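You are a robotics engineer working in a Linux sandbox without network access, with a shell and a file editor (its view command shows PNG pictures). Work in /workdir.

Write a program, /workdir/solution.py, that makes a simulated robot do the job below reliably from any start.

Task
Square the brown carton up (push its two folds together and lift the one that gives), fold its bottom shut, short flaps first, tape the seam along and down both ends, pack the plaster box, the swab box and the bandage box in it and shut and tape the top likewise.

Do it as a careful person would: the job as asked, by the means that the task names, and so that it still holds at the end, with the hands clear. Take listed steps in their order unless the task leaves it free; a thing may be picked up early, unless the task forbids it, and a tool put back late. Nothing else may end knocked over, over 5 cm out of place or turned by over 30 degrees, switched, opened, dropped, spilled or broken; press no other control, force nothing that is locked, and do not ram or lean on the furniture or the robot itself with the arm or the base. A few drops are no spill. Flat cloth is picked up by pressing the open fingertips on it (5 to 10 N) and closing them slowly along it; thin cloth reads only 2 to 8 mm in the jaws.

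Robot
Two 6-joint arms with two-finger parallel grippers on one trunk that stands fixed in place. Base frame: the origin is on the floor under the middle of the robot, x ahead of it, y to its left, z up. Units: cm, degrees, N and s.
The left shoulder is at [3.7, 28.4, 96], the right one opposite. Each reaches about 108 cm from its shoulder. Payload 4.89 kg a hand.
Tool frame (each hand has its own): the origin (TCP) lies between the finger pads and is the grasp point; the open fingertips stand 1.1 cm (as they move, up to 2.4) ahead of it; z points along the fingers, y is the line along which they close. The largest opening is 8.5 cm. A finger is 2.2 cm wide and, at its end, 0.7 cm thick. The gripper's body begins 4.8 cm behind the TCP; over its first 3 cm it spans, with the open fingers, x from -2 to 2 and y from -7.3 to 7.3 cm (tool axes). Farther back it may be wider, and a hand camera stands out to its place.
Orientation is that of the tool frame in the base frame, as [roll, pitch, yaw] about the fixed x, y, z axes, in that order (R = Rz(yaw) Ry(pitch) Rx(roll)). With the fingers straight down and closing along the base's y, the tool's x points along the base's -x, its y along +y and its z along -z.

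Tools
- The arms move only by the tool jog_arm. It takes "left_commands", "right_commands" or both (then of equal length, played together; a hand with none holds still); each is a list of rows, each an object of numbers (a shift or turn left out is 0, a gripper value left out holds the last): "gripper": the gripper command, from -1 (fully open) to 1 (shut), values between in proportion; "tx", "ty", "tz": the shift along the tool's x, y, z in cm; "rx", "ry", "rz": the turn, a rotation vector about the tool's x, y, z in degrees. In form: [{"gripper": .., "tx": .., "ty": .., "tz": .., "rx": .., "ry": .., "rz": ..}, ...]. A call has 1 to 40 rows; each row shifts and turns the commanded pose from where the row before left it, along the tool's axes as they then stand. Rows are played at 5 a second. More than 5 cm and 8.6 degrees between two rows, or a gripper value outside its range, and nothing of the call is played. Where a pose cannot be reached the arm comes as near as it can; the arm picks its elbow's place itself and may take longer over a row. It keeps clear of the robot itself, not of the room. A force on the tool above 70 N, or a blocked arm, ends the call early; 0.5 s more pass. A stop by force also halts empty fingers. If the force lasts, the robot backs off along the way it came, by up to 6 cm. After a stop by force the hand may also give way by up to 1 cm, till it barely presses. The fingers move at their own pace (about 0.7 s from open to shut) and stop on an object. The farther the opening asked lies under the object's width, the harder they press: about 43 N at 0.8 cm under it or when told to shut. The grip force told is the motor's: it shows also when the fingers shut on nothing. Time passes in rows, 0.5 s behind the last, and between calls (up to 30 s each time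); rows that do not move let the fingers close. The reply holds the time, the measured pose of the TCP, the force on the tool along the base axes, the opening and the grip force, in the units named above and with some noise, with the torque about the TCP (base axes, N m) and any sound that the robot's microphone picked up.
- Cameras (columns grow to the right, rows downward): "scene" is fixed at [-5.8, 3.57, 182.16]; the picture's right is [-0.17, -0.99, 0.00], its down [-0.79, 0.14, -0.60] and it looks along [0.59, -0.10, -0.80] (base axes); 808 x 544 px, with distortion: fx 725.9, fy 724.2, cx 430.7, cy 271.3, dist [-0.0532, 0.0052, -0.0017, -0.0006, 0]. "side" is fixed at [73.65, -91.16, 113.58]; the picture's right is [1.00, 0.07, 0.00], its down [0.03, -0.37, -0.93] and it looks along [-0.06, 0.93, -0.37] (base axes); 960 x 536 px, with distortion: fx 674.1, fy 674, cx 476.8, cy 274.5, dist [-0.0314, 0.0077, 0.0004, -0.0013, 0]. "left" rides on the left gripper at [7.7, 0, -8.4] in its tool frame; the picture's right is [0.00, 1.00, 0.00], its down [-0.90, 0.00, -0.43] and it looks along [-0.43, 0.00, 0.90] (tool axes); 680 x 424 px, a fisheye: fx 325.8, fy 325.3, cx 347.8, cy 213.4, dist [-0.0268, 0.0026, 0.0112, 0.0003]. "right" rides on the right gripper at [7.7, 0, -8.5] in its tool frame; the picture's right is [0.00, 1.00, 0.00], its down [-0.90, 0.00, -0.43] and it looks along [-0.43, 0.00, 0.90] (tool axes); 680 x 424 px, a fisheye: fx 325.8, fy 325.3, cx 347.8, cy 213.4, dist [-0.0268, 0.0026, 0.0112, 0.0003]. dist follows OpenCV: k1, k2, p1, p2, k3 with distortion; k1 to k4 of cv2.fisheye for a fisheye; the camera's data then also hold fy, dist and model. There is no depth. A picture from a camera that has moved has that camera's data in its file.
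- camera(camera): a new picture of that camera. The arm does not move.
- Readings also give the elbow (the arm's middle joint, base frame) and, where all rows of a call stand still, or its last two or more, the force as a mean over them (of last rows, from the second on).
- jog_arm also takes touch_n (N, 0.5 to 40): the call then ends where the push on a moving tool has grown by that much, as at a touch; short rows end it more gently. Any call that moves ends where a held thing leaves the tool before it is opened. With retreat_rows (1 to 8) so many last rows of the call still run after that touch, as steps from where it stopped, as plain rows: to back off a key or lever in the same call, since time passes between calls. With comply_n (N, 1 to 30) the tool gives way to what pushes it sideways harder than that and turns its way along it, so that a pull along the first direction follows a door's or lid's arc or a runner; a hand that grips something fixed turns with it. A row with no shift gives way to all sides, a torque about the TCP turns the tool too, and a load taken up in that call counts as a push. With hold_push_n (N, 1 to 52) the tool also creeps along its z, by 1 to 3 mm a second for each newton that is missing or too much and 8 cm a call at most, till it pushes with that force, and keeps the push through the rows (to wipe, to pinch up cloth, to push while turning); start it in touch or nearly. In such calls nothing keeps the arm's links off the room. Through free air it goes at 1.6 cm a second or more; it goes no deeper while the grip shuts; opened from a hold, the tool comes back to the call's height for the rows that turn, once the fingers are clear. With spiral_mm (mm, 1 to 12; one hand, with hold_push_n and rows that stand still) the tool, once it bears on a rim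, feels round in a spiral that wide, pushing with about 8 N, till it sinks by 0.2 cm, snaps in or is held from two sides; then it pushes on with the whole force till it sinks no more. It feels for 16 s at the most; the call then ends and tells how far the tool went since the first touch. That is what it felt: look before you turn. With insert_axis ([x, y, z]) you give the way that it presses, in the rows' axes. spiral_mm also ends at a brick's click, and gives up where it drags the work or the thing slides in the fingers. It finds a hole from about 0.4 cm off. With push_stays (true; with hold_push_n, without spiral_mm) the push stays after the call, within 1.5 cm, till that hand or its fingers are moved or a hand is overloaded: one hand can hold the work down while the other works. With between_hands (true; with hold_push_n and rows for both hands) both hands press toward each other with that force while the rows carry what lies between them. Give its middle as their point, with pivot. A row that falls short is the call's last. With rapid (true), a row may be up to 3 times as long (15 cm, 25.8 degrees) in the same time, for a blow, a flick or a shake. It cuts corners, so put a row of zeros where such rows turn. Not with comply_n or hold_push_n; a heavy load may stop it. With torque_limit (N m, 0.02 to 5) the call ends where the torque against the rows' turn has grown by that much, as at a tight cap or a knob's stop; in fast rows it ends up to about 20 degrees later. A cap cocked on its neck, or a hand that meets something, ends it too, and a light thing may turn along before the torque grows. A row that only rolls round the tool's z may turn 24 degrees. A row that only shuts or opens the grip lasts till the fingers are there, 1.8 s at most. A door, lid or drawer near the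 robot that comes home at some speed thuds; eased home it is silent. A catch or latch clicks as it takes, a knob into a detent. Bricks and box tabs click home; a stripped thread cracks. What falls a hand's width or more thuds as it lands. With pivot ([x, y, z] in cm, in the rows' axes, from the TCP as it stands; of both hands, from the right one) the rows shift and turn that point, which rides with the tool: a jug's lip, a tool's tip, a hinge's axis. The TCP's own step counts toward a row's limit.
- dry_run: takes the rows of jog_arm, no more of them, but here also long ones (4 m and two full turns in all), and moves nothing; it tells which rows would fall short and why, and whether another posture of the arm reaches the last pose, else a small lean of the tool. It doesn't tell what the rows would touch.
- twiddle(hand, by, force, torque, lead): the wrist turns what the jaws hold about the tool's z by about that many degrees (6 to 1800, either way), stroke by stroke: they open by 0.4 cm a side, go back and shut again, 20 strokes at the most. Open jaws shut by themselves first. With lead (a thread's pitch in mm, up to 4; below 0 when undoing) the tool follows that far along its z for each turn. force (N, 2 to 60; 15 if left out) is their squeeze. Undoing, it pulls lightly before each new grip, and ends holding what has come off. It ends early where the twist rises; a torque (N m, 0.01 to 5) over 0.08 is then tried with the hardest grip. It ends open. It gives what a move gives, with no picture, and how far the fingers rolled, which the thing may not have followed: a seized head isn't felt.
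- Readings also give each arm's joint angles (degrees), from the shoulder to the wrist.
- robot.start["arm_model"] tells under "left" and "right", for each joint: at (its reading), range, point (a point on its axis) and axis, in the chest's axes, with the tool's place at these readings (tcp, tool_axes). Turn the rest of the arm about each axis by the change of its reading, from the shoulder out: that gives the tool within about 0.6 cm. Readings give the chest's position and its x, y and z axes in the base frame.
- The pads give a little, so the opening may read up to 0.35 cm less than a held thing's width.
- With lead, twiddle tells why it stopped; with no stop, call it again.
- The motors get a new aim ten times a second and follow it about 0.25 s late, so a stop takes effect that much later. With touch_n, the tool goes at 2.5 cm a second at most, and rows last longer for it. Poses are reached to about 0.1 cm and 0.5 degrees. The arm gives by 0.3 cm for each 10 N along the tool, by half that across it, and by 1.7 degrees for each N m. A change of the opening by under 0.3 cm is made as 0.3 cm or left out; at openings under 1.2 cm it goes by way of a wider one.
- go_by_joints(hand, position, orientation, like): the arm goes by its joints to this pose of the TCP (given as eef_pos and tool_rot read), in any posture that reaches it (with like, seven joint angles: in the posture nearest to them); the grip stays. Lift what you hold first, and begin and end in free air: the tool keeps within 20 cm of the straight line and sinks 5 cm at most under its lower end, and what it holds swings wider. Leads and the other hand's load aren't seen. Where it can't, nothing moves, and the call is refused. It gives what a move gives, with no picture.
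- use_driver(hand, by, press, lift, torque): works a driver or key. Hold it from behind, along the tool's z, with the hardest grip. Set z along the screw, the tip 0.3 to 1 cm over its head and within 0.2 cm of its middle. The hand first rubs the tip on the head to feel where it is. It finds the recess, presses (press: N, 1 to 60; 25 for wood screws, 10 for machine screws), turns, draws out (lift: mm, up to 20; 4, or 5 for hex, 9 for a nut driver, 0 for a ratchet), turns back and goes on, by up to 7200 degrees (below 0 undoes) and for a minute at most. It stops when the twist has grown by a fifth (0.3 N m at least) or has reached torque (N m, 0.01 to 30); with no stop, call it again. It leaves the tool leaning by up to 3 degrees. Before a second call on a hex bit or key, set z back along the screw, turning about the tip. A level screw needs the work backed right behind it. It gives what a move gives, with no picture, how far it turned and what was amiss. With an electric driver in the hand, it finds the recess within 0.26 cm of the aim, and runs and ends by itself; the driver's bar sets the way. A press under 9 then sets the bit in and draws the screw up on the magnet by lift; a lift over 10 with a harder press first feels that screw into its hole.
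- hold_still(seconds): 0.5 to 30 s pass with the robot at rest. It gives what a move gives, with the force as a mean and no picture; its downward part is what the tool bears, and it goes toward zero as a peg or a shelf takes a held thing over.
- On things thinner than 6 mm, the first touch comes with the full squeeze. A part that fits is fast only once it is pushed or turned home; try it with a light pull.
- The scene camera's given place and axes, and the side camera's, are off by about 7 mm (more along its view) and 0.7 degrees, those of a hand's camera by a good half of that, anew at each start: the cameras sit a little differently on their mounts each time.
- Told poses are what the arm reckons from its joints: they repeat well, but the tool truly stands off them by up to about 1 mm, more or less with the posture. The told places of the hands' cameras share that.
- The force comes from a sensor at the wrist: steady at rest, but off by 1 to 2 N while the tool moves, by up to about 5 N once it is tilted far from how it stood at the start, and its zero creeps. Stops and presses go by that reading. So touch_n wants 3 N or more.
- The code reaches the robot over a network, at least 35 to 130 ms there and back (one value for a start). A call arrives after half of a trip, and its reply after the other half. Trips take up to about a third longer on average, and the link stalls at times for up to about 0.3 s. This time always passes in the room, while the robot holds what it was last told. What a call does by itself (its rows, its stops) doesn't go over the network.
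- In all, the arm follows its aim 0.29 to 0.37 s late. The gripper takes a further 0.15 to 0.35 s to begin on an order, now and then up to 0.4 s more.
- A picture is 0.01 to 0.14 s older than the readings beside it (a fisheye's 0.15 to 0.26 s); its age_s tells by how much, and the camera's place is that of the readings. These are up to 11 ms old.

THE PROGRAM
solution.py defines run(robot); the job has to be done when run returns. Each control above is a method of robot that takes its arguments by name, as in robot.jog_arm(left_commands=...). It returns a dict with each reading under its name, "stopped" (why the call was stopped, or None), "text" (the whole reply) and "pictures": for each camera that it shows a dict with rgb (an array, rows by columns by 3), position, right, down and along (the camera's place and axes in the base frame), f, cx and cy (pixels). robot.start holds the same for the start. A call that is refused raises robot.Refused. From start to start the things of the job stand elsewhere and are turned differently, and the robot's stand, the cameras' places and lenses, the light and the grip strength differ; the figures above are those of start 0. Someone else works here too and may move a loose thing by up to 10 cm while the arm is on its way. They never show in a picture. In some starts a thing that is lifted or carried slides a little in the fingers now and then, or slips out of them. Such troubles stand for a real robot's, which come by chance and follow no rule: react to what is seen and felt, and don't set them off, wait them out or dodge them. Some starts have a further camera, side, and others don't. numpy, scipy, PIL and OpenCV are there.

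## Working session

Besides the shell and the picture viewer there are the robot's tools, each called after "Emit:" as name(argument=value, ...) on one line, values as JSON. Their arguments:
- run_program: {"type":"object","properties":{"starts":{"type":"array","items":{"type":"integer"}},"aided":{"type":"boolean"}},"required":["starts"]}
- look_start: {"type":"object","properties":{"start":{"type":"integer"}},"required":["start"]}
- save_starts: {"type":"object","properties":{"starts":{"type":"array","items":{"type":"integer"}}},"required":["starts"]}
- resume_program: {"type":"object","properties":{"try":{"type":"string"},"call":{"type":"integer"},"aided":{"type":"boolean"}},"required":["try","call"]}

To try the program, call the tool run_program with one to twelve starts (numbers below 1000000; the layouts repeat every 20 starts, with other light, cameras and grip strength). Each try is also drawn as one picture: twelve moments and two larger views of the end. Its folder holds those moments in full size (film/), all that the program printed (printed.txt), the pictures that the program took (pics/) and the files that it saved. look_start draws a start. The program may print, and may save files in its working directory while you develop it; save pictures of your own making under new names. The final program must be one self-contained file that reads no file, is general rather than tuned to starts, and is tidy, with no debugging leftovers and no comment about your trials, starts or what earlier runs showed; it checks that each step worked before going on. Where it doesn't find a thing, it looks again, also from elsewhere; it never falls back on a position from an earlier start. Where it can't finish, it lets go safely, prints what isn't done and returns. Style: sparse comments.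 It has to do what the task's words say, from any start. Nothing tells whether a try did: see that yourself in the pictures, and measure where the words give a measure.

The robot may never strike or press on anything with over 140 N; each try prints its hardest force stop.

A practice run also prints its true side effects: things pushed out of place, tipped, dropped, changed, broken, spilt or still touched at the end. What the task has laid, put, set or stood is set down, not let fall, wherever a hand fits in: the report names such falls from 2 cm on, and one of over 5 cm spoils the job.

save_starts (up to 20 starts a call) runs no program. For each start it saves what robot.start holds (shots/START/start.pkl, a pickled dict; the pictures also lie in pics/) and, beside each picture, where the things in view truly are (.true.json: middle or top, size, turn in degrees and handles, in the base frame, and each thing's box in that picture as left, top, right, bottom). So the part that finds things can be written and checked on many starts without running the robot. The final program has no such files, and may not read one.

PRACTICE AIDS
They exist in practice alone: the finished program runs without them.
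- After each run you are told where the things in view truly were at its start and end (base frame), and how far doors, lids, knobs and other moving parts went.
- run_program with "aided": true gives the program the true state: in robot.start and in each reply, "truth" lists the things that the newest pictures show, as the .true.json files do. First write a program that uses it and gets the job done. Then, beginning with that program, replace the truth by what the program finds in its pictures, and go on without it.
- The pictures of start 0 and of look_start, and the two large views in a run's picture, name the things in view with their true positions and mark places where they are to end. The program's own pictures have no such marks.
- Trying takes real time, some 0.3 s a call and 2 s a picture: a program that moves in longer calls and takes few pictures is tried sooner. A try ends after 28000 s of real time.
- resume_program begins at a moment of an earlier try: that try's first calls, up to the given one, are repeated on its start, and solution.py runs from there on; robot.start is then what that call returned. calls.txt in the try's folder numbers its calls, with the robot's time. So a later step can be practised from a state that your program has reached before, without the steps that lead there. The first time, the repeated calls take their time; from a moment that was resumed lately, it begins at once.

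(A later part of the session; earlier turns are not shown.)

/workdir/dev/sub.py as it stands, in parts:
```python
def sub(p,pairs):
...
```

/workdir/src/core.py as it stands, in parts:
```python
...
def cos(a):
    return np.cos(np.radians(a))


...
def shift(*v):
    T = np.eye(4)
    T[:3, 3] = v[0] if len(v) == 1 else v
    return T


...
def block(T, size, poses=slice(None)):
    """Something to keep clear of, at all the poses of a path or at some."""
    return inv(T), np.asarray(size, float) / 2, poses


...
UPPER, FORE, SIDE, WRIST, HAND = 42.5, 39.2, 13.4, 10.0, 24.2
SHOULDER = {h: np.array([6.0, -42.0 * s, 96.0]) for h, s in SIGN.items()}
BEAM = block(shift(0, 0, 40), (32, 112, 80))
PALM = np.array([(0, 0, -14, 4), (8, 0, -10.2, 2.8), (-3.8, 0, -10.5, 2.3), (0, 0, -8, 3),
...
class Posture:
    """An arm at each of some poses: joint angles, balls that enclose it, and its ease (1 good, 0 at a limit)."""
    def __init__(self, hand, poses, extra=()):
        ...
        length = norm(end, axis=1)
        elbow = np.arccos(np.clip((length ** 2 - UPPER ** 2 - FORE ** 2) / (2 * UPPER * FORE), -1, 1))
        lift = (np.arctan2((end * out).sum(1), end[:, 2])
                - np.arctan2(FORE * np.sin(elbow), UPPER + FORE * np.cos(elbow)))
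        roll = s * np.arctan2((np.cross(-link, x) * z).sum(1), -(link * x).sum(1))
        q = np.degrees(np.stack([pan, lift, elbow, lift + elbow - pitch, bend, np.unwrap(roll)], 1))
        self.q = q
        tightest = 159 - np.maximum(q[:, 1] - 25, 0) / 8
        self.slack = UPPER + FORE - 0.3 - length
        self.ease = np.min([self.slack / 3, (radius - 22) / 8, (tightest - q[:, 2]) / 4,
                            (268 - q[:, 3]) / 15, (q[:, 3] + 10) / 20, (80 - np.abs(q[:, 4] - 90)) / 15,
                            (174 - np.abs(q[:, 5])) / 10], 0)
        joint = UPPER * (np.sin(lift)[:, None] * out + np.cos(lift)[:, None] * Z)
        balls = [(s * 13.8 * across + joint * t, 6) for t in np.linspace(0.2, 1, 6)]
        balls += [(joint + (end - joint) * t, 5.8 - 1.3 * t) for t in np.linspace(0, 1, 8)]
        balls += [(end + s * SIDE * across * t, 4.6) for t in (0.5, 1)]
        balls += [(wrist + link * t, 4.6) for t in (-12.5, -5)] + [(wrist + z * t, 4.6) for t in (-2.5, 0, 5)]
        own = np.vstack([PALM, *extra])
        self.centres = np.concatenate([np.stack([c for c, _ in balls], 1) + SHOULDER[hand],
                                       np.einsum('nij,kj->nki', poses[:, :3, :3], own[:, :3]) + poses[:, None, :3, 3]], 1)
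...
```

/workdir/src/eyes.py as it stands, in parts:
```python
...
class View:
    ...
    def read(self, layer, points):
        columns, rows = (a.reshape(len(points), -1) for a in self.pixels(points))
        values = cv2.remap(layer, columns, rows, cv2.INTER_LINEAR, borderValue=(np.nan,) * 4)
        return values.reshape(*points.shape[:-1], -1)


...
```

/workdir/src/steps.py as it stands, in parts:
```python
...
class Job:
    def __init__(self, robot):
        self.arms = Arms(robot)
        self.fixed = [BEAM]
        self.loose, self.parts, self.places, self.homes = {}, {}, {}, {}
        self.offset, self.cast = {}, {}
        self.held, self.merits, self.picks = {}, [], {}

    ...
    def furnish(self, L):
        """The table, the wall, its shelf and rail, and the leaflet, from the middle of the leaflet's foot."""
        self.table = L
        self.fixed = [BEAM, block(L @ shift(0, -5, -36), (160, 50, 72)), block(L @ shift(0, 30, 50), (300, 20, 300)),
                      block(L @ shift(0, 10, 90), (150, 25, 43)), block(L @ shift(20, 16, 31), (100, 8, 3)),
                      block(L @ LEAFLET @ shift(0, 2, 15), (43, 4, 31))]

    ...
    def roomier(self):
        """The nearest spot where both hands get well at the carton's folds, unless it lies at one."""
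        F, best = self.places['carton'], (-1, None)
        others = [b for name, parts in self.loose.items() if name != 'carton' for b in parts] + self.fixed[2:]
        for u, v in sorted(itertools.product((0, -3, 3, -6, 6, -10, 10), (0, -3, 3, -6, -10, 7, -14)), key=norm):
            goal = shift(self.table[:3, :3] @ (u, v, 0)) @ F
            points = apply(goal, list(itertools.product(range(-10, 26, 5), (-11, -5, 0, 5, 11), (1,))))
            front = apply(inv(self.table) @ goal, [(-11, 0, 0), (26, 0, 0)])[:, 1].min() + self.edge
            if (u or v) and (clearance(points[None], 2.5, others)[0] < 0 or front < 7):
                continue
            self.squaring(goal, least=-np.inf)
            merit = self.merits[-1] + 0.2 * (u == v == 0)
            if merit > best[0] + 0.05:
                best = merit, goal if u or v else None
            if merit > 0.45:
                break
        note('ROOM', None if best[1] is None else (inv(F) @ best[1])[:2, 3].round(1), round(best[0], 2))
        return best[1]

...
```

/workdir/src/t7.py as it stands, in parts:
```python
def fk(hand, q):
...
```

```bash
cd /workdir && cat src/eyes.py
```

```text
# ---------------------------------------------------------------- pictures

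class View:
    """A picture with its camera; `tone` holds the log of its brightness, red over green and green over blue."""

    def __init__(self, picture, offset=(0, 0, 0)):
        self.axes = np.array([picture[k] for k in ('right', 'down', 'along')], np.float32)
        self.place = np.float32(picture['position'] + np.dot(offset, self.axes))
        self.focal = np.float32([picture['f'], picture.get('fy', picture['f'])])
        self.centre = np.float32([picture['cx'], picture['cy']])
        self.dist = np.float32([*picture.get('dist', ()), 0, 0, 0, 0, 0])
        self.fisheye = picture.get('model') == 'fisheye'
        rgb = cv2.GaussianBlur(np.float32(picture['rgb']), (0, 0), 0.7)
        r, g, b = np.log(rgb + 6).transpose(2, 0, 1)
        self.tone = np.dstack([(r + g + b) / 3, r - g, g - b])
        self.hidden = rgb.max(2) < 4

    def pixels(self, points):
        x, y, z = np.moveaxis((np.float32(points) - self.place) @ self.axes.T, -1, 0)
        k, r = self.dist, np.hypot(x, y) + 1e-6
        if self.fisheye:
            t = np.arctan2(r, z)
            scale = t * (1 + t * t * (k[0] + t * t * (k[1] + t * t * (k[2] + t * t * k[3])))) / r
        else:
            t = np.minimum(r / np.maximum(z, 1e-3), 1.5)
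            scale = t * (1 + t * t * (k[0] + t * t * k[1])) / r
        return x * scale * self.focal[0] + self.centre[0], y * scale * self.focal[1] + self.centre[1]

    def rays(self, columns, rows):
        points = np.float64(np.dstack([np.ravel(columns), np.ravel(rows)]))
        K = np.array([[self.focal[0], 0, self.centre[0]], [0, self.focal[1], self.centre[1]], [0, 0, 1]])
        undo = cv2.fisheye.undistortPoints if self.fisheye else cv2.undistortPoints
        d = np.column_stack([undo(points, K, np.float64(self.dist[:4])).reshape(-1, 2), np.ones(points.shape[1])]) @ self.axes
        return d / norm(d, axis=1, keepdims=True)

    def hide(self, centres, radii):
        """Leaves out what lies behind these balls."""
        height, width = self.hidden.shape
        columns, rows = np.meshgrid(np.arange(2, width, 4), np.arange(2, height, 4))
        away = centres - self.place
        near = norm(away, axis=1) > radii + 0.5
        hit = self.rays(columns, rows) @ away[near].T > np.sqrt((away[near] ** 2).sum(1) - radii[near] ** 2)
        self.hidden |= cv2.resize(np.uint8(hit.any(1)).reshape(rows.shape), (width, height)) > 0

    def layer(self, image, blur=0):
        image = np.float32(image).reshape(*self.hidden.shape, -1)
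        if blur > 0.5:
            image = cv2.GaussianBlur(image, (0, 0), blur).reshape(image.shape)
        return np.where(self.hidden[..., None], np.float32('nan'), image)

    def read(self, layer, points):
        columns, rows = (a.reshape(len(points), -1) for a in self.pixels(points))
        values = cv2.remap(layer, columns, rows, cv2.INTER_LINEAR, borderValue=(np.nan,) * 4)
        return values.reshape(*points.shape[:-1], -1)


def edges(lines, piece):
    """Cuts lines (start, end, the normals of their two faces) into pieces of the same form."""
    pieces = []
    for a, b, *faces in np.array(lines, float):
        n = max(1, round(norm(b - a) / piece))
        pieces += [(a + (b - a) * i / n, a + (b - a) * (i + 1) / n, *faces) for i in range(n)]
    return np.float32(pieces)


def cuboid(size, piece, T=np.eye(4)):
    """The edges of a block that stands on the origin of T."""
    axes, half = T[:3, :3].T, np.asarray(size) / 2
    lines = []
    for k, s, t in itertools.product(range(3), (-1, 1), (-1, 1)):
        i, j = (k + 1) % 3, (k + 2) % 3
        middle = T[:3, 3] + half[2] * axes[2] + s * half[i] * axes[i] + t * half[j] * axes[j]
        lines.append((middle - half[k] * axes[k], middle + half[k] * axes[k], s * axes[i], t * axes[j]))
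    return edges(lines, piece)


def outline(corners, piece):
    """The edges of a level shape whose corners run anticlockwise."""
    return edges([(corners[k - 1], corners[k], Z, Z) for k in range(len(corners))], piece)


def strip(u0, u1, v0, v1, z0, z1, piece):
    return outline([(u0, v0, z0), (u1, v0, z1), (u1, v1, z1), (u0, v1, z0)], piece)


def contrast(view, layer, model, poses, reach, signed):
    """For each pose of a model, how well its edges show, summed, and how many of them could show."""
    R, at = np.float32(poses[:, :3, :3].transpose(0, 2, 1)), np.float32(poses[:, None, :3, 3])
    along = (model[:, 1] - model[:, 0]) @ R
    middle = (model[:, 1] + model[:, 0]) / 2 @ R + at
    ray = middle - view.place
    distance = norm(ray, axis=-1, keepdims=True)
    facing = np.minimum((model[:, 2] @ R * ray).sum(-1), (model[:, 3] @ R * ray).sum(-1)) < -0.05 * distance[..., 0]
    across = np.cross(along, ray)
    across *= np.maximum(reach, 1.2 * distance / view.focal[0]) / (norm(across, axis=-1, keepdims=True) + 1e-6)
    points = middle[:, :, None] + along[:, :, None] * np.float32([[-0.33], [0], [0.33]])
    step = view.read(layer, points + across[:, :, None]) - view.read(layer, points - across[:, :, None])
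    step = np.maximum(step.mean((2, 3)), 0) if signed else norm(step.mean(2), axis=-1)
    seen = facing & np.isfinite(step)
    return np.where(seen, step / (step + 0.15), 0).sum(1), seen.sum(1)


def search(score, guess, span, step, fine, motion=None, keep=6):
    """The pose near a guess with the best score, from grids that grow finer; score(poses, step) rates them."""
    def poses(places):
        if motion:
            return motion(places)
        D = np.tile(np.eye(4), (len(places), 1, 1))
        D[:, :2, 3] = places[:, :2]
        D[:, :3, :3] = Rotation.from_euler('z', places[:, 2], degrees=True).as_matrix()
        return guess @ D

    def rate(places):
        return np.concatenate([score(poses(places[i:i + 4000]), step[0]) for i in range(0, len(places), 4000)])

    step = np.array(step, float)
    places = np.array(list(itertools.product(*[np.arange(-round(a / b), round(a / b) + 1) * b for a, b in zip(span, step)])))
    around = np.array(list(itertools.product((-2, -1, 0, 1, 2), repeat=len(step))))
    while True:
        scores, best = rate(places), []
        while len(best) < keep and scores.max() > -np.inf:
            best.append((scores.max(), places[scores.argmax()]))
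            scores[np.abs((places - best[-1][1]) / step).max(1) < 2.5] = -np.inf
        if step[0] <= fine:
            return poses(best[0][1][None])[0], best[0][0]
        step, keep = step / 2, max(1, keep // 2)
        places = np.concatenate([place + around * step for _, place in best[:keep * 2]])


def fit(views, model, guess, span, step, image=lambda view: view.tone * (1, 2, 2), fine=0.07, signed=False, pull=0, **how):
    """Finds a model of edges in the views; gives its pose and how well it shows, from 0 to 1.

    With `signed` the model is an outline, and the image has to be higher inside it. Each cm from the guess costs `pull`.
    """
    images, layers = [image(view) for view in views], {}

    def score(poses, reach):
        if reach not in layers:
            layers[reach] = [v.layer(i, 0.25 * reach * v.focal[0] / norm(guess[:3, 3] - v.place)) for v, i in zip(views, images)]
        shown, seen = np.sum([contrast(v, l, model, poses, 0.6 * reach, signed) for v, l in zip(views, layers[reach])], 0)
        return shown / np.maximum(seen, 0.3 * len(model) * len(views)) - pull * norm(poses[:, :3, 3] - guess[:3, 3], axis=1)

    return search(score, guess, span, step, fine, **how)


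def camera_offset(picture, T, gap):
    """How far a hand's camera sits from where it is told to be, from where the finger pads show."""
    view = View(picture)
    lines = []
    for s in (-1, 1):
        corners = [(-1.1, 0, -3), (-1.1, 0, 0), (1.1, 0, 0), (1.1, 0.7, 0), (1.1, 0.7, -1), (1.1, 0, 0), (1.1, 0, -3.4)]
        corners = [(x + 0.1, s * (gap / 2 + y), tip(gap) - 0.1 + z) for x, y, z in corners]
        lines += [(corners[i], corners[i + 1], X, X) for i in (0, 1, 2, 3, 5)]
    found, score = fit([view], edges(lines, 0.55), T, (1.2,) * 3, (0.15,) * 3, lambda v: v.tone[..., 0] / 2, 0.015,
                       motion=lambda places: np.array([shift(p) for p in places]) @ T)
    return view.axes @ (T - found)[:3, 3], score


COLOURS = {'plaster box': lambda a, b: (a < -0.1) & (b < -0.3),
           'swab box': lambda a, b: (a < -0.22) & (b > -0.12),
           'bandage box': lambda a, b: (a > 0.2) & (a < 0.62) & (b < -0.2),
           'red': lambda a, b: (a > 0.55) & (b > -0.28) & (b < 0.3),
           'shiny red': lambda a, b: (a > 0.32) & (b > -0.33) & (b < 0.2),
           'orange': lambda a, b: (a > 0.2) & (b > 0.36)}
TABLE, TABLE_TINT, LEAFLET = 72, (0.12, 0.055), spin(X, -29)
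ROLLER = shift(14.2, -5.05, 2.9)
LONG, SHORT, DEEP, FLAP, BOARD = 22.0, 15.0, 9.6, 7.5, 0.35

# The carton's bulk, how far the middle of that lies from the middle of its walls, and how high the latter is.
STANCES = {'flat': ((37, 24.6, 1.3), (7.5, 0), 0.6),
           'tube': ((22.7, 24.6, 15.7), (0, 0), 7.85),
           'standing': ((22.7, 15.7, 24.6), (0, 0), 12.3),
           'capped': ((22.7, 15.7, 17.45), (0, 0), 12.3),
           'lying': ((22.7, 17.45, 15.7), (0, -3.575), 7.85),
           'open': ((22.7, 15.7, 17.45), (0, 0), 5.15),
           'splayed': ((22.7, 22, 17.45), (0, 0), 5.15),
           'shut': ((22.7, 15.7, 10.3), (0, 0), 5.15)}
BOXES = {'plaster box': (9.5, 5.5, 3.2), 'swab box': (8.5, 5.5, 3.8), 'bandage box': (8.0, 5.2, 3.6)}


def coloured(view, name):
    return COLOURS[name](view.tone[..., 1], view.tone[..., 2]) & ~view.hidden & (view.tone[..., 0] > 3.2)


def patches(view, name, height):
    """The patches of a colour as they would lie at this height: area, middle and the hull's mask."""
    mask = cv2.morphologyEx(np.uint8(coloured(view, name)), cv2.MORPH_OPEN, np.ones((2, 2), np.uint8))
    count, labels = cv2.connectedComponents(cv2.dilate(mask, np.ones((9, 9), np.uint8)))
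    found = []
    for k in range(1, count):
        rows, columns = np.nonzero((labels == k) & (mask > 0))
        hull = cv2.convexHull(np.column_stack([columns, rows]))[:, 0]
        rays = view.rays(*hull.T)
        if len(rows) > 40 and rays[:, 2].max() < -0.2:
            points = view.place + rays * (height - view.place[2]) / rays[:, 2:]
            found.append((cv2.contourArea(np.float32(points[:, :2])), (points.max(0) + points.min(0)) / 2,
                          cv2.fillConvexPoly(np.zeros_like(mask), hull, 1)))
    return found


def find_box(views, name, height, allowed):
    """A small box that stands at this height: the pose of its foot, its size as it lies, and how well it shows."""
    seen = [(view, middle, mask) for view in views for area, middle, mask in patches(view, name, height + 2)
            if 12 < area < 160 and allowed(middle)]
    best, tried = (None, None, 0), []
    for _, middle, _ in seen:
        if any(norm(middle - other) < 3 for other in tried):
            continue
        tried.append(middle)
        masks = {view: mask for view, other, mask in seen if norm(middle - other) < 5}
        for order, cost in (((0, 1, 2), 0), ((0, 2, 1), 0.02), ((1, 2, 0), 0.04)):
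            size = np.array(BOXES[name])[list(order)]
            T, _ = fit(list(masks), cuboid(size, 1.5), flat(*middle[:2], height, 0), (2.4, 2.4, 90), (0.6, 0.6, 10),
                       lambda view: 0.2 * cv2.GaussianBlur(np.float32(masks[view]), (0, 0), 1), 0.3)
            T, score = fit(list(masks), cuboid(size, 1.5), T, (0.75, 0.75, 6), (0.15, 0.15, 2), fine=0.08, keep=2)
            if score - cost > best[2]:
                best = T, size, score - cost
    return best


def find_leaflet(views, height):
    """The middle of the foot of the leaflet, which stands along the back of the table."""
    inner = apply(LEAFLET, [(u, 0, w) for u in np.linspace(-19.5, 19.5, 9) for w in np.linspace(1.5, 28.5, 5)])
    outer = np.vstack([apply(LEAFLET, [(u, 0, w) for u in (-24, 24) for w in np.linspace(2, 28, 5)]),
                       [(u, -3, 0) for u in np.linspace(-20, 20, 8)]])
    layers = []
    for view in views:
        light, a, b = np.moveaxis(view.tone - np.median(view.tone[~view.hidden], axis=0), -1, 0)
        layers.append(view.layer(np.clip(-b / 0.1 - 0.3, 0, 1) * (np.abs(a + 0.07) < 0.15) * (light > -0.4), 3))

    def score(poses, _):
        points = np.vstack([inner, outer]) @ poses[:, :3, :3].transpose(0, 2, 1) + poses[:, None, :3, 3]
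        white = sum(np.nan_to_num(view.read(layer, points)[..., 0]) for view, layer in zip(views, layers))
        return white[:, :len(inner)].mean(1) - white[:, len(inner):].mean(1)

    L, _ = search(score, flat(70, 0, height, 0) @ spin(Z, -90), (66, 48, 100), (6, 6, 10), 1.5, keep=12)
    return settle_leaflet(views, L, 3)


def settle_leaflet(views, L, span):
    corners = apply(LEAFLET, [(-21, 0, 0), (21, 0, 0), (21, 0, 30.2), (-21, 0, 30.2)])
    sheet = edges([(corners[k - 1], corners[k], -LEAFLET[:3, 1], -LEAFLET[:3, 1]) for k in range(4)], 3)
    return fit(views, sheet, L, (span, span, 2 * span, span), (1, 1, 2, 1), fine=0.13, keep=2,
               motion=lambda places: np.array([L @ flat(x, y, z, yaw) for x, y, yaw, z in places]))


def find_flat(views, guess, span, turn):
    """The middle of the lower long wall of the flat carton, from its outline, its slots and its creases."""
    def dark(view):
        return -view.tone[..., 0]

    slots = [strip(3.7, 4.3, v - 3.6, v + 3.6, 1.3, 1.3, 1.5) for v in (-8.6, 8.6)]
    creases = [strip(*u, v - 0.3, v + 0.3, *z, 4) for v in (-4.85, 4.85) for u, z in (((-10, 3), (0.7, 1.2)), ((5, 25), (1.3, 1.3)))]
    shape = np.vstack([strip(-10.9, 25.9, -12.4, 12.4, 0.5, 0.9, 3), *slots])
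    F, _ = fit(views, shape, guess, (span, span, turn), (1, 1, 3), lambda v: v.tone @ np.float32([-1, 0, 3]), 0.5, True, keep=24)
    F, _ = fit(views, np.vstack([shape, *creases]), F, (0.8, 0.8, 2), (0.2, 0.2, 0.7), dark, 0.05, True, keep=2)
    return F, max(fit([view], np.vstack(slots), F, (0.4, 0.4, 0), (0.2, 0.2, 1), dark, 0.2, True)[1] for view in views)


def find_edge(views, L):
    """How far the table's front edge, with its yellow band, lies before the leaflet."""
    E, _ = fit(views, strip(-40, 40, -0.5, 0.5, -0.5, -0.5, 4), L @ shift(0, -30, 0), (0, 8, 2), (0.4, 0.4, 1),
               lambda view: 2 * view.tone[..., 2], 0.2, True)
    return -(inv(L) @ E)[1, 3]


def on_roll(radius, angles, z, axis=(3.35, 0.95)):
    return [(axis[0] + radius * cos(a), axis[1] + radius * sin(a), z) for a in angles]


def shares(views, parts, poses, blur=0):
    """For each pose, and each of its parts (a colour and points), how many of the points show that colour."""
    found = []
    for name, points in parts:
        points = np.float32(points) @ poses[:, :3, :3].transpose(0, 2, 1) + poses[:, None, :3, 3]
        values = np.hstack([view.read(view.layer(coloured(view, name), blur), points)[..., 0] for view in views])
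        found.append(np.nansum(values, 1) / np.maximum(np.isfinite(values).sum(1), 0.7 * points.shape[1]))
    return np.array(found).T


def find_gun(views, height, allowed):
    """The tape gun, lying on its side plate, and how well the colours of its handle, hub and roll fit."""
    parts = (('shiny red', [(a, -1.71, 4.3) for a in range(-14, -3)]), ('red', on_roll(2.8, range(0, 360, 30), 5.6)),
             ('orange', on_roll(4.6, range(0, 360, 30), 5.5)))
    model = np.vstack([cuboid((12.6, 2.2, 2.9), 1.3, shift(-8.8, -1.71, 1.4)), outline(on_roll(3.7, range(0, 360, 20), 5.7), 1.3)])
    seen = [(view, middle) for view in views for area, middle, _ in patches(view, 'red', height + 4)
            if area > 12 and allowed(middle)]
    best, tried = (None, 0), []
    for _, middle in seen:
        if any(norm(middle - other) < 6 for other in tried):
            continue
        tried.append(middle)
        near = list({view: 0 for view, other in seen if norm(middle - other) < 16})
        G, _ = search(lambda poses, step: shares(near, parts, poses, 5 * step).sum(1), flat(*middle[:2], height, 0),
                      (12, 12, 180), (1.5, 1.5, 8), 0.4)
        G, _ = fit(near, model, G, (1.2, 1.2, 6), (0.2, 0.2, 1), lambda v: v.tone[..., 1] - v.tone[..., 2] / 2, keep=2)
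        best = max(best, (G, shares(near, parts, G[None]).min()), key=lambda f: f[1])
    return best


def find_held_gun(view, G):
    """The gun as it has dipped in the fingers, from the tape's edges on its roll and on its roller."""
    rims = [on_roll(5.3, range(220, 330, 15), 0.6), on_roll(5.3, range(325, 215, -15), 5.4),
            on_roll(1.25, range(210, 340, 20), 0.6, ROLLER[:2, 3]), on_roll(1.25, range(330, 200, -20), 5.4, ROLLER[:2, 3])]
    model = edges([(a, b, -Y, -Y) for rim in rims for a, b in zip(rim, rim[1:])], 2)
    return fit([view], model, G, (4.5,), (0.25,), lambda v: v.tone[..., 1] + v.tone[..., 2], 0.04, True,
               motion=lambda dips: np.array([G @ shift(-5, 0, 2.9) @ spin(Y, 3 * d) @ shift(5, 0, -2.9) for d, in dips]))


def find_seam(views, C):
    """The pose C of the shut carton's mouth, lined up with the seam or with the tape on it."""
    found = [fit(views, strip(-10.5, 10.5, -w, w, BOARD, BOARD, 2), C, (1, 6), (0.2, 1), lambda v: v.tone @ np.float32([-2, 1, 1]),
                 0.05, True, motion=lambda places: np.array([C @ flat(0, v, 0, yaw) for v, yaw in places])) for w in (0.15, 2.4)]
    return max(found, key=lambda f: f[1])[0]


def tape_shows(views, C):
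    """How much the tape differs from the card beside it, piece by piece from the left end to the right."""
    down = np.linspace(-1.1, -4.1, 5)
    pieces = [(-11.35, z, -X) for z in down[::-1]] + [(u, BOARD, Z) for u in np.linspace(-10, 10, 27)] + [(11.35, z, X) for z in down]
    shows = np.full(len(pieces), np.nan)
    for view in views:
        layer = view.layer(view.tone, 1)
        for k, (u, z, normal) in enumerate(pieces):
            points = apply(C, [[(u, v, z) for v in side] for side in ((-1.4, -0.5, 0.5, 1.4), (-4.4, -3.5, 3.5, 4.4))])
            if unit(view.place - points[0, 0]) @ C[:3, :3] @ normal > 0.2:
                weights = (0, 0.5, 0.5) if normal[2] else (1, 2, 0)
                shows[k] = np.fmax(shows[k], np.subtract(*view.read(layer, points).mean(1)) @ weights)
    return shows


def tube(angle):
    """The edges of the carton that lies on a long wall, with this angle between its walls."""
    along, out = np.array([cos(angle), 0, sin(angle)]), np.array([-sin(angle), 0, cos(angle)])
    corners = [BOARD * Z + s * LONG / 2 * X + t * SHORT * along for s, t in ((-1, 0), (1, 0), (1, 1), (-1, 1))]
    normals, end, lines = [-Z, -out, Z, out], (DEEP / 2 + FLAP) * Y, []
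    for k in range(4):
        a, b = (corners[i % 4] + BOARD * normals[k] for i in (k, k + 1))
        corner = corners[k] + BOARD * unit(normals[k] + normals[k - 1])
        lines += [(a + s * end, b + s * end, normals[k], s * Y) for s in (-1, 1)]
        lines.append((corner - end, corner + end, normals[k], normals[k - 1]))
    return edges(lines, 3)


def find_tube(views, guess, wide):
    grid = ((15, 15, 28), (1.5, 1.5, 4)) if wide else ((10, 4, 9), (1, 1, 3))
    found = [(*fit(views, tube(a), guess, *grid, fine=0.5, keep=4 + 8 * wide), a) for a in range(12, 112, 5)]
    found = [(*fit(views, tube(a + b), T, (0.5, 0.5, 1.5), (0.25, 0.25, 0.75), fine=0.13, keep=1), a + b)
             for T, _, a in sorted(found, key=lambda f: -f[1])[:3] for b in range(-2, 3)]
    T, score, angle = max(found, key=lambda f: f[1])
    return T, angle, score if score > 0.48 else 0


def find_carton(views, stance, guess, wide=False):
    """The carton near a guess: its pose, the angle between its walls and how well it shows."""
    size, middle, _ = STANCES[stance]
    if stance == 'flat':
        F, score = find_flat(views, guess, 14, 30)
        return F, 0, score - 0.13 if score > 0.55 else 0
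    if stance == 'tube':
        return find_tube(views, guess, wide)
    model = cuboid(size, 3, shift(*middle, 0))
    if stance == 'splayed':
        walls = cuboid(STANCES['shut'][0], 3)
        flaps = [[(-11, s * 7.7, 10), (-11, s * 9.9, 17.1), (11, s * 9.9, 17.1), (11, s * 7.7, 10)] for s in (-1, 1)]
        flaps += [[(s * 11.2, -7.3, 10), (s * 11.2, -7.3, 17.1), (s * 11.2, 7.3, 17.1), (s * 11.2, 7.3, 10)] for s in (-1, 1)]
        model = np.vstack([walls[walls[:, :2, 2].min(1) < 10], edges([(*f[k:k + 2], Z, Z) for f in flaps for k in range(3)], 3)])
    T, score = fit(views, model, guess, (18, 18, 45) if wide else (11, 11, 24), (1, 1, 3), pull=0 if wide else 0.006, keep=12)
    if stance == 'lying' and score > 0.4:
        # Its outline is much like that of its neighbours in the turn, but only here is the top plain card.
        top = apply(T, [[(u, v, size[2]) for u in np.linspace(-9, 9, 10)] for v in np.linspace(-10, 3, 8)])
        tints = [view.read(view.layer(view.tone[..., 2], 1.5), top) for view in views]
        score += np.clip(5 * (0.045 - max(np.ma.masked_invalid(t).std() or 0 for t in tints)), -0.15, 0.15)
    return T, 90, score
```

```bash
cd /workdir && cat dev/sim.py && cat src/dev.py src/t1.py src/t0.py && cat /tmp/lib.py && cat dev/sub.py
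```

```text
"""kinematic dry run: python3 dev/sim.py [layouts]; env P='du=.. dyaw=..', WHY='plan name'"""
import sys,os,itertools; sys.path.insert(0,'/workdir/dev')
from fake import *
src=''.join(open(f'/workdir/src/{n}.py').read() for n in ('core','eyes','steps','dev'))
g={}; exec(compile(src,'sol','exec'),g); globals().update({k:v for k,v in g.items() if not k.startswith('__')})
g['find_held_gun']=lambda v,G:(G,1)
g['find_seam']=lambda v,C:C
g['probe']=g['report']=lambda *a,**k:{}
DEV.update({k:float(v) for k,v in (p.split('=') for p in os.environ.get('P','').split())})
LS=pickle.load(open('/workdir/dev/leaflets.pkl','rb'))
GUNS={4:(31,-12.3,95),5:(33,-10,101),6:(32.3,-4.8,83),8:(31,-9.2,81),9:(32.5,-3.9,86),12:(32,-7,80),14:(33,-12,100),15:(32,-6,76),19:(33,-10,90)}
import itertools as it; CNT=it.count()
Arms.force=lambda s,h: next(CNT)*10*np.array([SIGN[h],-SIGN[h],1.])
class Dry(Job):
    def view(s,*a): return None
    def survey(s):
        s.furnish(LS[s.i]); s.edge=29.3; s.touched=True; L=s.table
        s.look({h: apply(L, (SIGN[h] * 30, -16, 0)) for h in HANDS}, 45, (5, 15, -5))
        for n in (GUN,*BOXES): s.spot(n,None)
        c=LAY[s.i]['brown carton']; s.stand('flat',flat(*c['centre'][:2],72,c['yaw'])); s.see('flat')
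    def spot(s,name,views):
        t=LAY[s.i]['red tape gun' if name==GUN else name]; T=flat(*t['centre'][:2],72,t['yaw'])
        if name==GUN and hasattr(s,'place'): T=s.places[GUN]
        elif name==GUN and s.i in GUNS: u,v,a=GUNS[s.i]; T=s.table@flat(u,v,0,a)
        s.enter(name,T,*(GUN_PARTS if name==GUN else [(t['size'],(0,0))])); return T,t['size']
    def roomier(s):
        s.choosing=1; r=None if os.environ.get('STAY') else Job.roomier(s); s.choosing=0; return r
    def recognise(s,views,*st,**k): s.angle=0 if s.stance=='flat' else 90; return True
    def choose_place(s):
        s.choosing=1; Job.choose_place(s); s.choosing=0
    def feel_table(s,h,T): return 72

    def taped(s,*a): return True
    def packed(s,*a): return True
    def plan(self,what,paths,but=('carton',),more=(),still=None,load=None,**k):
        if os.environ.get('WHY','~') in what and not getattr(self,'choosing',0):
            blocks=self.blocks(*but)+list(more)
            names=['beam','table','wall','shelf','rail','leaflet']+[n for n in self.loose if n not in but for _ in self.loose[n]]+['more']*len(more)
            for hand,(path,*ch) in paths.items():
                R=[]
                for how in itertools.product(*ch):
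                    p=Posture(hand,path(*how),(load or self.arms.load).get(hand,())); R.append((p.merit(blocks),how,p))
                m,how,p=max(R,key=lambda r:r[0])
                kk=p.ease.argmin(); rooms=[p.room([b]) for b in blocks]; j=int(np.argmin([r.min() for r in rooms]))
                print(f'   {what} {hand} merit {m:.2f} {how} ease {p.ease[kk]:.2f}@{kk}/{len(p.ease)} q={p.q[kk].round().astype(int)} room {rooms[j].min():.1f} {names[j]}@{rooms[j].argmin()}')
        return Job.plan(self,what,paths,but,more,still,load,**k)
def dry(i,V=False,limit=.4):
    out=[]; g['note']=lambda *a:out.append(' '.join(map(str,a)).replace("'left': ",'').replace("'right': ",'')) if a[0] in('route','PLACE','ROOM') or a[0]=='plan' and (V or a[2]<limit) and not getattr(DEV['job'],'choosing',0) else None
    r=Fake(i); job=DEV['job']=Dry(r); job.i=i
    try: [p() for _,ps in job.steps() for p in ps] if not os.environ.get('SQ') else (job.survey(),job.square())
    except Failed as e: out.append('FAILED '+str(e))
    P={h:Posture(h,r.log[h]) for h in r.log}
    if os.environ.get('E'): [print(h,P[h].ease.argmin(),P[h].q[P[h].ease.argmin()].round()) for h in P]
    print(i,'rows',r.rows,'ease',*[f'{P[h].ease.min():.2f}' for h in P],'room',*[f"{P[h].room(job.fixed).min():.1f}" for h in P],'apart %.1f'%P['left'].apart(P['right']).min(),'|',' | '.join(o if V else o.split('{')[0].replace('plan ','') for o in out),flush=True)
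if __name__=='__main__':
    for i in map(int,sys.argv[1:]) if len(sys.argv)>1 else range(20): dry(i,bool(os.environ.get('V')))


import sys
np.set_printoptions(precision=2, suppress=True, linewidth=200)
DEV = {'truth': {}}


def note(*a):
    if a[0] == 'plan' and (a[2] > .6 or sys._getframe(3).f_code.co_name in ('choose_place', 'roomier')): return
    with open('log.txt', 'a') as f:
        print(*a, file=f)


def truth(rep):
    t = rep.get('truth') or []
    return {x['name']: x for x in (t.get('things', t) if isinstance(t, dict) else t)}


def state(T):
    return ' '.join(sorted(f"{n[13:].replace(' flap', '').replace(' bottom', 'B').replace(' top', 'T').replace(' wall', 'W')}={t['now']:.0f}"
                           for n, t in T.items() if 'now' in t and abs(t['now']) > 1.5 and n[13:] not in ('back wall', 'left wall')))


def walls(T, yaw):
    names = ('brown carton left wall', 'brown carton right wall')
    if all(n in T for n in names):
        a, b = (np.array(T[n]['centre']) for n in names)
        return flat(*(a + b) / 2, yaw + wrap(np.degrees(np.arctan2(*(b - a)[1::-1])) - yaw, 180))


def probe(what, look=False, cams=()):
    job = DEV['job']; a = job.arms; W = inv(job.places['carton']); R = W[:3, :3]
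    note(f"[{what}] t={a.last['time']}", a.last.get('stopped') or '', ' '.join(a.heard[DEV.get('nh', 0):]),
         *[f"| {h[0]} {apply(W, a.pose(h)[:3, 3])} F {np.round(R @ a.force(h), 1)} g {a.gap(h)}" for h in HANDS]); DEV['nh'] = len(a.heard)
    if 'truth' not in a.robot.start: return
    T = {}
    for c in list(cams) or (['right'] if look else []):
        T.update(truth(job.view(c).reply))
    if T:
        K = walls(T, yaw_of(job.places['carton']))
        note('    STATE', state(T), *(['walls', (W @ K)[:3, 3], round(yaw_of(W @ K), 1)] if K is not None else []))
        if 'red tape gun' in T and 'right' in a.holding:
            G = a.pose('right') @ inv(GRASP) @ shift(0, 0, 2.9)
            note('    gun in hand', apply(inv(G), T['red tape gun']['centre']), T['red tape gun']['tilt'])


def report(name, T, score, stance=None, angle=None):
    S, more = DEV['truth'], ''
    name = 'red tape gun' if name == GUN else name
    if T is None:
        return note('SEE', name, 'none')
    if name == 'carton':
        K = walls(S, yaw_of(T))
        if stance in ('flat', 'tube') and 'brown carton' in S:
            K = flat(*S['brown carton']['centre'], S['brown carton']['yaw'])
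        more = f'{stance} {angle:.0f} ' + state(S)
    else:
        K = flat(*S[name]['centre'], S[name]['yaw']) if name in S else None
    error = f'err {(inv(K) @ T)[:2, 3]} {wrap(yaw_of(inv(K) @ T), 180):.1f}' if K is not None else ''
    job = DEV['job']; D = inv(job.table) @ T if hasattr(job, 'table') else T
    note('SEE', f"#{DEV.get('rec')}", name, f'at {D[:2, 3].round(1)} {yaw_of(D):.0f}', error, score if isinstance(score, list) else round(score, 2), more)


def record(camera, reply, view):
    import pickle
    view.reply = reply
    k = DEV['rec'] = DEV.get('rec', -1) + 1
    T = truth(reply)
    for n in ('red tape gun', 'brown carton', *BOXES):
        if n in T and n in DEV['truth'] and norm(np.subtract(T[n]['centre'], DEV['truth'][n]['centre'])) > 1:
            note('    moved', n, np.subtract(T[n]['centre'], DEV['truth'][n]['centre']), 'tilt', T[n].get('tilt'), 't', reply.get('time'))
    if reply.get('time', 0) > DEV.get('seen', 0) + 1.5:
        DEV['truth'] = {n: t for n, t in DEV['truth'].items() if 'now' not in t}
    DEV['seen'] = reply.get('time', 0)
    DEV['truth'].update(T)
    picture = dict(reply['pictures'][camera]); picture['rgb'] = cv2.imencode('.png', picture['rgb'])[1]
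    job = DEV['job']
    pickle.dump({'camera': camera, 'picture': picture, 'place': view.place, 'hidden': np.packbits(view.hidden), 'time': reply.get('time'),
                 'truth': reply.get('truth'), 'poses': {h: job.arms.pose(h) for h in HANDS},
                 'job': {k: v for k, v in vars(job).items() if k != 'arms'}}, open(f'view_{k:03d}.pkl', 'wb'))


plain_run, plain_init, plain_give_up = run, Job.__init__, Job.give_up


def init(job, robot):
    DEV['job'] = job
    plain_init(job, robot)


def give_up(job):
    probe('failed', cams=['scene', 'left', 'right'])
    note('FAILED')
    plain_give_up(job)


Job.__init__, Job.give_up = init, give_up


def run(robot):
    plain_run(robot)
    print(DEV['job'].arms.last['time'], DEV['job'].stance)


def restore(robot, path):
    import pickle
    job = DEV['job'] = Job(robot)
    vars(job).update(pickle.load(open(path, 'rb'))['job'])
    for h in job.held:
        job.arms.holding.add(h)
    return job
import sys,pickle,glob; sys.path.insert(0,'/workdir/dev')
from fake import *
exec(''.join(open(f'/workdir/src/{n}.py').read() for n in ('core','eyes','steps','dev')))
note=probe=report=lambda *a,**k:None
def load(run,k):
    job=DEV['job']=Job(Fake(3)); d=pickle.load(open(f'/workdir/runs/{run}/view_{k:03d}.pkl','rb')); vars(job).update(d['job'])
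    for h in HANDS:
        T=d['poses'][h]; job.arms.aim[h]=T; job.arms.last[h+'_eef_pos']=T[:3,3]; job.arms.last[h+'_tool_rot']=Rotation.from_matrix(T[:3,:3]).as_euler('xyz',degrees=True)
    return job,d
def sub(p,pairs):
    p=f'/workdir/src/{p}.py'; s=open(p).read()
    for a,b in pairs:
        if isinstance(a,tuple):
            assert s.count(a[0])==1,(s.count(a[0]),a); i=s.index(a[0]); j=s.index(a[1],i+1) if a[1] else len(s); s=s[:i]+b+s[j:]
        else:
            assert s.count(a)==1,(s.count(a),a); s=s.replace(a,b)
    open(p,'w').write(s)
```

```bash
cd /workdir && cat > /tmp/col.py <<'E'
exec(open('/tmp/lib.py').read()); exec(open('src/t7.py').read())
F=[(80,18,136,192,146),(82.5,18,136,192,120),(85,18,136,192,90),(80,30,136,204,146),(95,0,136,174,146)]
bad=[Posture('right',[fk('right',[*q,165])]) for q in F]
good=[Posture('right',[fk('right',[q[0]-2.5,*q[1:],165])]) for q in F]+[Posture('right',[fk('right',[p,18,145,200,146,165])]) for p in range(60,101,5)]
for p in bad: print(p.centres[0,14:21].round().tolist())
R=[]
for x in np.arange(-30,5,1.):
  for y in np.arange(-5,20,1.):
    d=lambda p:(norm(p.centres[0,:,:2]-(x,y),axis=1)-p.radii).min()
    b=max(map(d,bad)); g=min(map(d,good)); R.append((g-b,x,y,b,g))
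for r in sorted(R)[::-1][:8]: print(np.round(r,1))
print([r for r in sorted(R)[::-1] if r[2] in (0,)][:3]); print([r for r in sorted(R)[::-1] if r[2] in (3,4)][:3])
E
python3 /tmp/col.py; cat dev/fake.py | head -50
```

```text
[[5.0, -11.0, 101.0], [-2.0, -10.0, 101.0], [-2.0, -12.0, 100.0], [-1.0, -6.0, 104.0], [-3.0, -3.0, 108.0], [-1.0, -2.0, 107.0], [4.0, -1.0, 105.0]]
[[3.0, -11.0, 101.0], [-3.0, -10.0, 101.0], [-4.0, -12.0, 100.0], [-3.0, -6.0, 104.0], [-4.0, -4.0, 109.0], [-2.0, -2.0, 107.0], [1.0, -0.0, 104.0]]
[[2.0, -11.0, 101.0], [-5.0, -11.0, 101.0], [-5.0, -13.0, 100.0], [-4.0, -7.0, 104.0], [-4.0, -4.0, 109.0], [-4.0, -3.0, 107.0], [-4.0, 0.0, 103.0]]
[[5.0, -11.0, 95.0], [-2.0, -9.0, 95.0], [-2.0, -11.0, 93.0], [-1.0, -6.0, 98.0], [-3.0, -2.0, 102.0], [-0.0, -2.0, 101.0], [4.0, -1.0, 99.0]]
[[-3.0, -15.0, 110.0], [-10.0, -16.0, 110.0], [-10.0, -18.0, 109.0], [-10.0, -12.0, 113.0], [-12.0, -9.0, 118.0], [-10.0, -8.0, 116.0], [-6.0, -6.0, 114.0]]
[ 0.1 -8.  -1.   0.9  1. ]
[-0.1 -7.  -2.  -0.3 -0.4]
[-0.2 -9.  -1.   1.8  1.6]
[-0.2 -7.  -1.   0.5  0.3]
[ -0.4 -10.    0.    3.1   2.7]
[-0.4 -9.   0.   2.1  1.8]
[-0.4 -6.  -2.  -0.5 -0.9]
[-0.5 -8.  -2.   0.7  0.2]
[(np.float64(-0.3555558160112522), np.float64(-10.0), np.float64(0.0), np.float64(3.079435419992417), np.float64(2.723879603981165)), (np.float64(-0.3855548771732389), np.float64(-9.0), np.float64(0.0), np.float64(2.1440237615264763), np.float64(1.7584688843532374)), (np.float64(-0.8389882588688566), np.float64(-11.0), np.float64(0.0), np.float64(4.029345296349804), np.float64(3.190357037480948))]
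[(np.float64(-1.2273016128837853), np.float64(-14.0), np.float64(3.0), np.float64(7.938065987206411), np.float64(6.7107643743226255)), (np.float64(-1.3021494668570206), np.float64(-15.0), np.float64(3.0), np.float64(8.842282937557245), np.float64(7.5401334707002245)), (np.float64(-1.3133269897235929), np.float64(-13.0), np.float64(3.0), np.float64(7.049516162731475), np.float64(5.736189173007882))]
"""kinematic stand-in for the robot: follows rows exactly"""
import pickle,numpy as np,sys
from scipy.spatial.transform import Rotation as Rot
sys.path.insert(0,'/workdir/dev')
from arm import layouts
LAY=layouts()
for i,T in enumerate(LAY):
    if 'red tape gun' not in T:
        c=T['brown carton']; a=np.radians(-45); p=np.array(c['centre'][:2])+41*np.array([np.cos(a),np.sin(a)])+5*np.array([-np.sin(a),np.cos(a)])
        T['red tape gun']={'name':'red tape gun','centre':[*p,74.9],'yaw':45,'size':[30.7,12.5,5.8]}
class Fake:
    class Refused(Exception): pass
    def __init__(s,i):
        s.start=pickle.load(open(f'/workdir/shots/{i}/start.pkl','rb')); s.start['truth']=list(LAY[i].values()); s.now={k:v for k,v in s.start.items() if k!='pictures'}; s.rows=0; s.log={'left':[],'right':[]}
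    def jog_arm(s,left_commands=None,right_commands=None,**kw):
        for h,rows in(('left',left_commands),('right',right_commands)):
            p=np.array(s.now[h+'_eef_pos'],float); R=Rot.from_euler('xyz',s.now[h+'_tool_rot'],degrees=True)
            for r in rows or [{}]*len(left_commands or right_commands):
                t=[r.get(k,0) for k in('tx','ty','tz')]; w=[r.get(k,0) for k in('rx','ry','rz')]
                assert np.linalg.norm(t)<=5 and np.linalg.norm(w)<=8.6
                p=p+R.apply(t); R=R*Rot.from_rotvec(w,degrees=True); T=np.eye(4); T[:3,:3]=R.as_matrix(); T[:3,3]=p; s.log[h].append(T)
            s.now[h+'_eef_pos']=p; s.now[h+'_tool_rot']=R.as_euler('xyz',degrees=True)
        touch=kw.get('touch_n',9)<6 and len(left_commands or right_commands)<40
        if touch:
            for h,rows in(('left',left_commands),('right',right_commands)):
                if rows:
                    k=min(len(rows)-1,5); T=s.log[h][-k-1]; s.now[h+'_eef_pos']=T[:3,3]
        for h,rows in(('left',left_commands),('right',right_commands)):
            if rows and 'gripper' in rows[-1]:
                gap=(1-rows[-1]['gripper'])*4.25; s.now[h+'_finger_gap']=2.2 if h=='right' and gap==0 else gap+.7*(h=='left' and 4<gap<4.9)
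        gl,gr=s.now['left_finger_gap'],s.now['right_finger_gap']; s.n=getattr(s,'n',0)+1
        for h in s.log: s.now[h+'_ft_force']=[0,0,0]
        if sys._getframe(3).f_code.co_name!='travel' and sys._getframe(2).f_code.co_name!='travel' and (left_commands or [0])[-1:]==[{k:(left_commands or [{}])[-1].get(k) for k in (left_commands or [{}])[-1]}] and left_commands and abs(left_commands[-1]['tz'])<1e-6: s.k=getattr(s,'k',0)+10; s.now['left_ft_force']=[-s.k,s.k,s.k]
        elif left_commands and right_commands and gl>8 and gr>2 and sys._getframe(2).f_code.co_name!='travel': s.now['left_ft_force']=[0,0,9]
        if sys._getframe(3).f_code.co_name=='meet': s.now['right_ft_force']=[0,0,0]
        s.rows+=len(left_commands or right_commands); s.now.update(stopped='touch' if touch else None,text='')
        return dict(s.now)
    def camera(s,camera): return dict(s.now)
```

View /workdir/start0/pics/000_side.png

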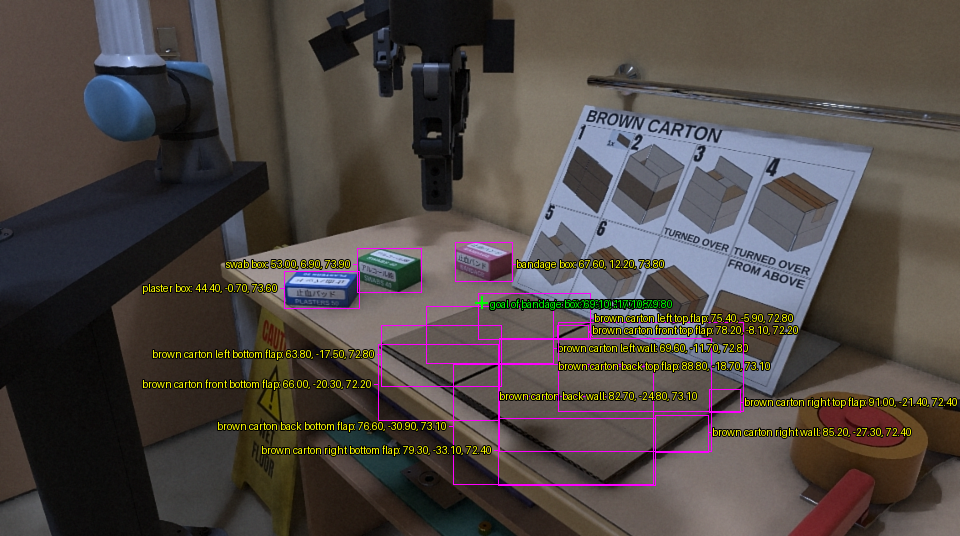

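```bash
cd /workdir && cat > /tmp/e.py <<'E'
exec(open('dev/sub.py').read())
sub('core',[("BEAM = block(shift(0, 0, 40), (32, 112, 80))","BODY = [block(shift(0, 0, 40), (32, 112, 80)), block(shift(-10, 0, 130), (5.5, 5.5, 100))]"),
("""        self.slack = UPPER + FORE - 0.3 - length
""","""        sharpest = np.minimum(150 + 32 * np.abs(cos(q[:, 5])), 170)
        self.slack = UPPER + FORE - 0.3 - length
"""),
("""(q[:, 3] + 10) / 20, (80 - np.abs(q[:, 4] - 90)) / 15,
                            (174""","""(q[:, 3] + 10) / 20, (sharpest - q[:, 4]) / 15, (q[:, 4] - 10) / 15,
                            (174""")])
sub('steps',[("self.fixed = [BEAM]\n","self.fixed = BODY\n"),("self.fixed = [BEAM, block(L @ shift(0, -5, -36)","self.fixed = [*BODY, block(L @ shift(0, -5, -36)"),("+ self.fixed[2:]","+ self.fixed[-1:]")])
E
python3 /tmp/e.py; sed -i "s/names=\['beam','table'/names=['beam','mast','table'/" dev/sim.py
(timeout 500 python3 dev/sim.py 0 1 2 3 4 5 6 7 8 > /tmp/a.txt 2>&1 & timeout 500 python3 dev/sim.py 9 10 11 12 13 14 15 16 17 18 19 > /tmp/b.txt 2>&1; wait); cat /tmp/a.txt /tmp/b.txt | cut -c1-420
```

```text
0 rows 1962 ease 0.45 1.02 room 3.6 2.1 apart 4.5 | ROOM None 0.83 | PLACE 0.38 [-11.  -20.1] 0
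1 rows 1956 ease 1.12 1.13 room 0.7 2.1 apart 4.5 | ROOM None 0.71 | PLACE 0.33 [ -5.  -18.3] 10 | route -0.42
2 rows 1960 ease 1.64 1.11 room 1.4 2.1 apart 4.5 | ROOM [ 3. -3.] 0.5 | ROOM None 0.7 | PLACE 0.4 [ -8.  -20.1] 0
3 rows 2155 ease 1.28 0.20 room 0.9 -0.1 apart 3.6 | ROOM [ 6.4 -2.1] 0.46 | ROOM None 0.66 | PLACE 0.07 [ -8.  -14.4] 48 | route -0.84 | take the gun -0.77  | take the gun -0.77  | take the gun -0.28  | take the gun -2.03  | take the gun -1.44  | take the gun 0.38  | route -0.35 | hold the carton from behind 0.33  | route -0.26 | turn the carton over 0.29  | fold the front flap 0.2  | route -0.8 | hold the carton fr
4 rows 1963 ease 0.63 1.04 room 1.7 2.1 apart 2.5 | ROOM None 0.47 | square the carton 0.27  | square the carton 0.27  | PLACE 0.43 [ -8.  -18.3] 10 | route -0.25
5 rows 1980 ease 0.43 0.70 room 2.4 2.1 apart 2.1 | ROOM None 0.83 | PLACE 0.25 [ -5.  -20.1] 0 | hold the carton from behind 0.25 
6 rows 1924 ease 0.88 0.96 room 3.5 2.1 apart 4.4 | ROOM None 1.2 | PLACE 0.4 [ -8.  -20.1] 0
7 rows 2011 ease 1.40 1.02 room 3.3 2.1 apart 4.5 | ROOM [-3.  0.] 0.55 | ROOM None 0.75 | PLACE 0.34 [ -8.  -18.3] 10
8 rows 1993 ease 0.92 1.21 room 3.8 2.1 apart 4.5 | ROOM [-6.   0.6] 0.78 | ROOM None 0.98 | PLACE 0.4 [ -8.  -20.1] 0
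9 rows 2115 ease 0.52 0.56 room 2.9 2.1 apart 3.3 | ROOM [-6.4 -1.9] 0.74 | ROOM None 0.94 | PLACE 0.4 [ -8.  -20.1] 0 | take the gun -0.26  | take the gun -0.26  | take the gun -0.56 
10 rows 1936 ease 1.57 0.93 room 3.0 2.1 apart 4.5 | ROOM None 0.83 | PLACE 0.44 [ -5.  -18.3] 10
11 rows 1954 ease 0.95 1.39 room 0.9 2.1 apart 2.5 | ROOM None 0.7 | PLACE 0.33 [-11.  -20.1] 0 | route -0.32 | route -0.33 | pack the bandage box 0.36 
12 rows 2001 ease 1.00 0.85 room 3.7 2.1 apart 4.3 | ROOM [-0.3 -3. ] 0.76 | ROOM None 0.96 | PLACE 0.4 [ -8.  -20.1] 0
13 rows 1908 ease 1.69 1.00 room 1.5 2.1 apart 4.5 | ROOM None 0.83 | PLACE 0.4 [ -8.  -20.1] 0
14 rows 1993 ease 1.45 0.83 room 2.3 2.1 apart 4.5 | ROOM [-5.9  0.9] 0.49 | ROOM None 0.69 | PLACE 0.38 [-11.  -20.1] 0
15 rows 2040 ease 0.78 1.06 room 4.4 2.1 apart 4.5 | ROOM [-3.  -0.4] 0.6 | ROOM None 0.8 | PLACE 0.38 [-11.  -20.1] 0
16 rows 1921 ease 0.87 0.68 room 3.8 2.1 apart 4.5 | ROOM None 0.83 | PLACE 0.4 [ -8.  -20.1] 0
17 rows 1977 ease 1.31 0.24 room 3.2 2.6 apart 1.6 | ROOM None 0.44 | square the carton 0.24  | square the carton 0.24  | PLACE 0.41 [ -5.  -20.1] 0
18 rows 2010 ease 0.31 0.64 room 3.0 2.1 apart 3.7 | ROOM [-0. -3.] 0.84 | ROOM None 1.04 | PLACE 0.4 [ -8.  -20.1] 0
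19 rows 2029 ease 1.12 1.12 room 3.4 2.1 apart 4.3 | ROOM [-6.   0.7] 0.47 | ROOM None 0.67 | PLACE 0.4 [ -8.  -20.1] 0
```

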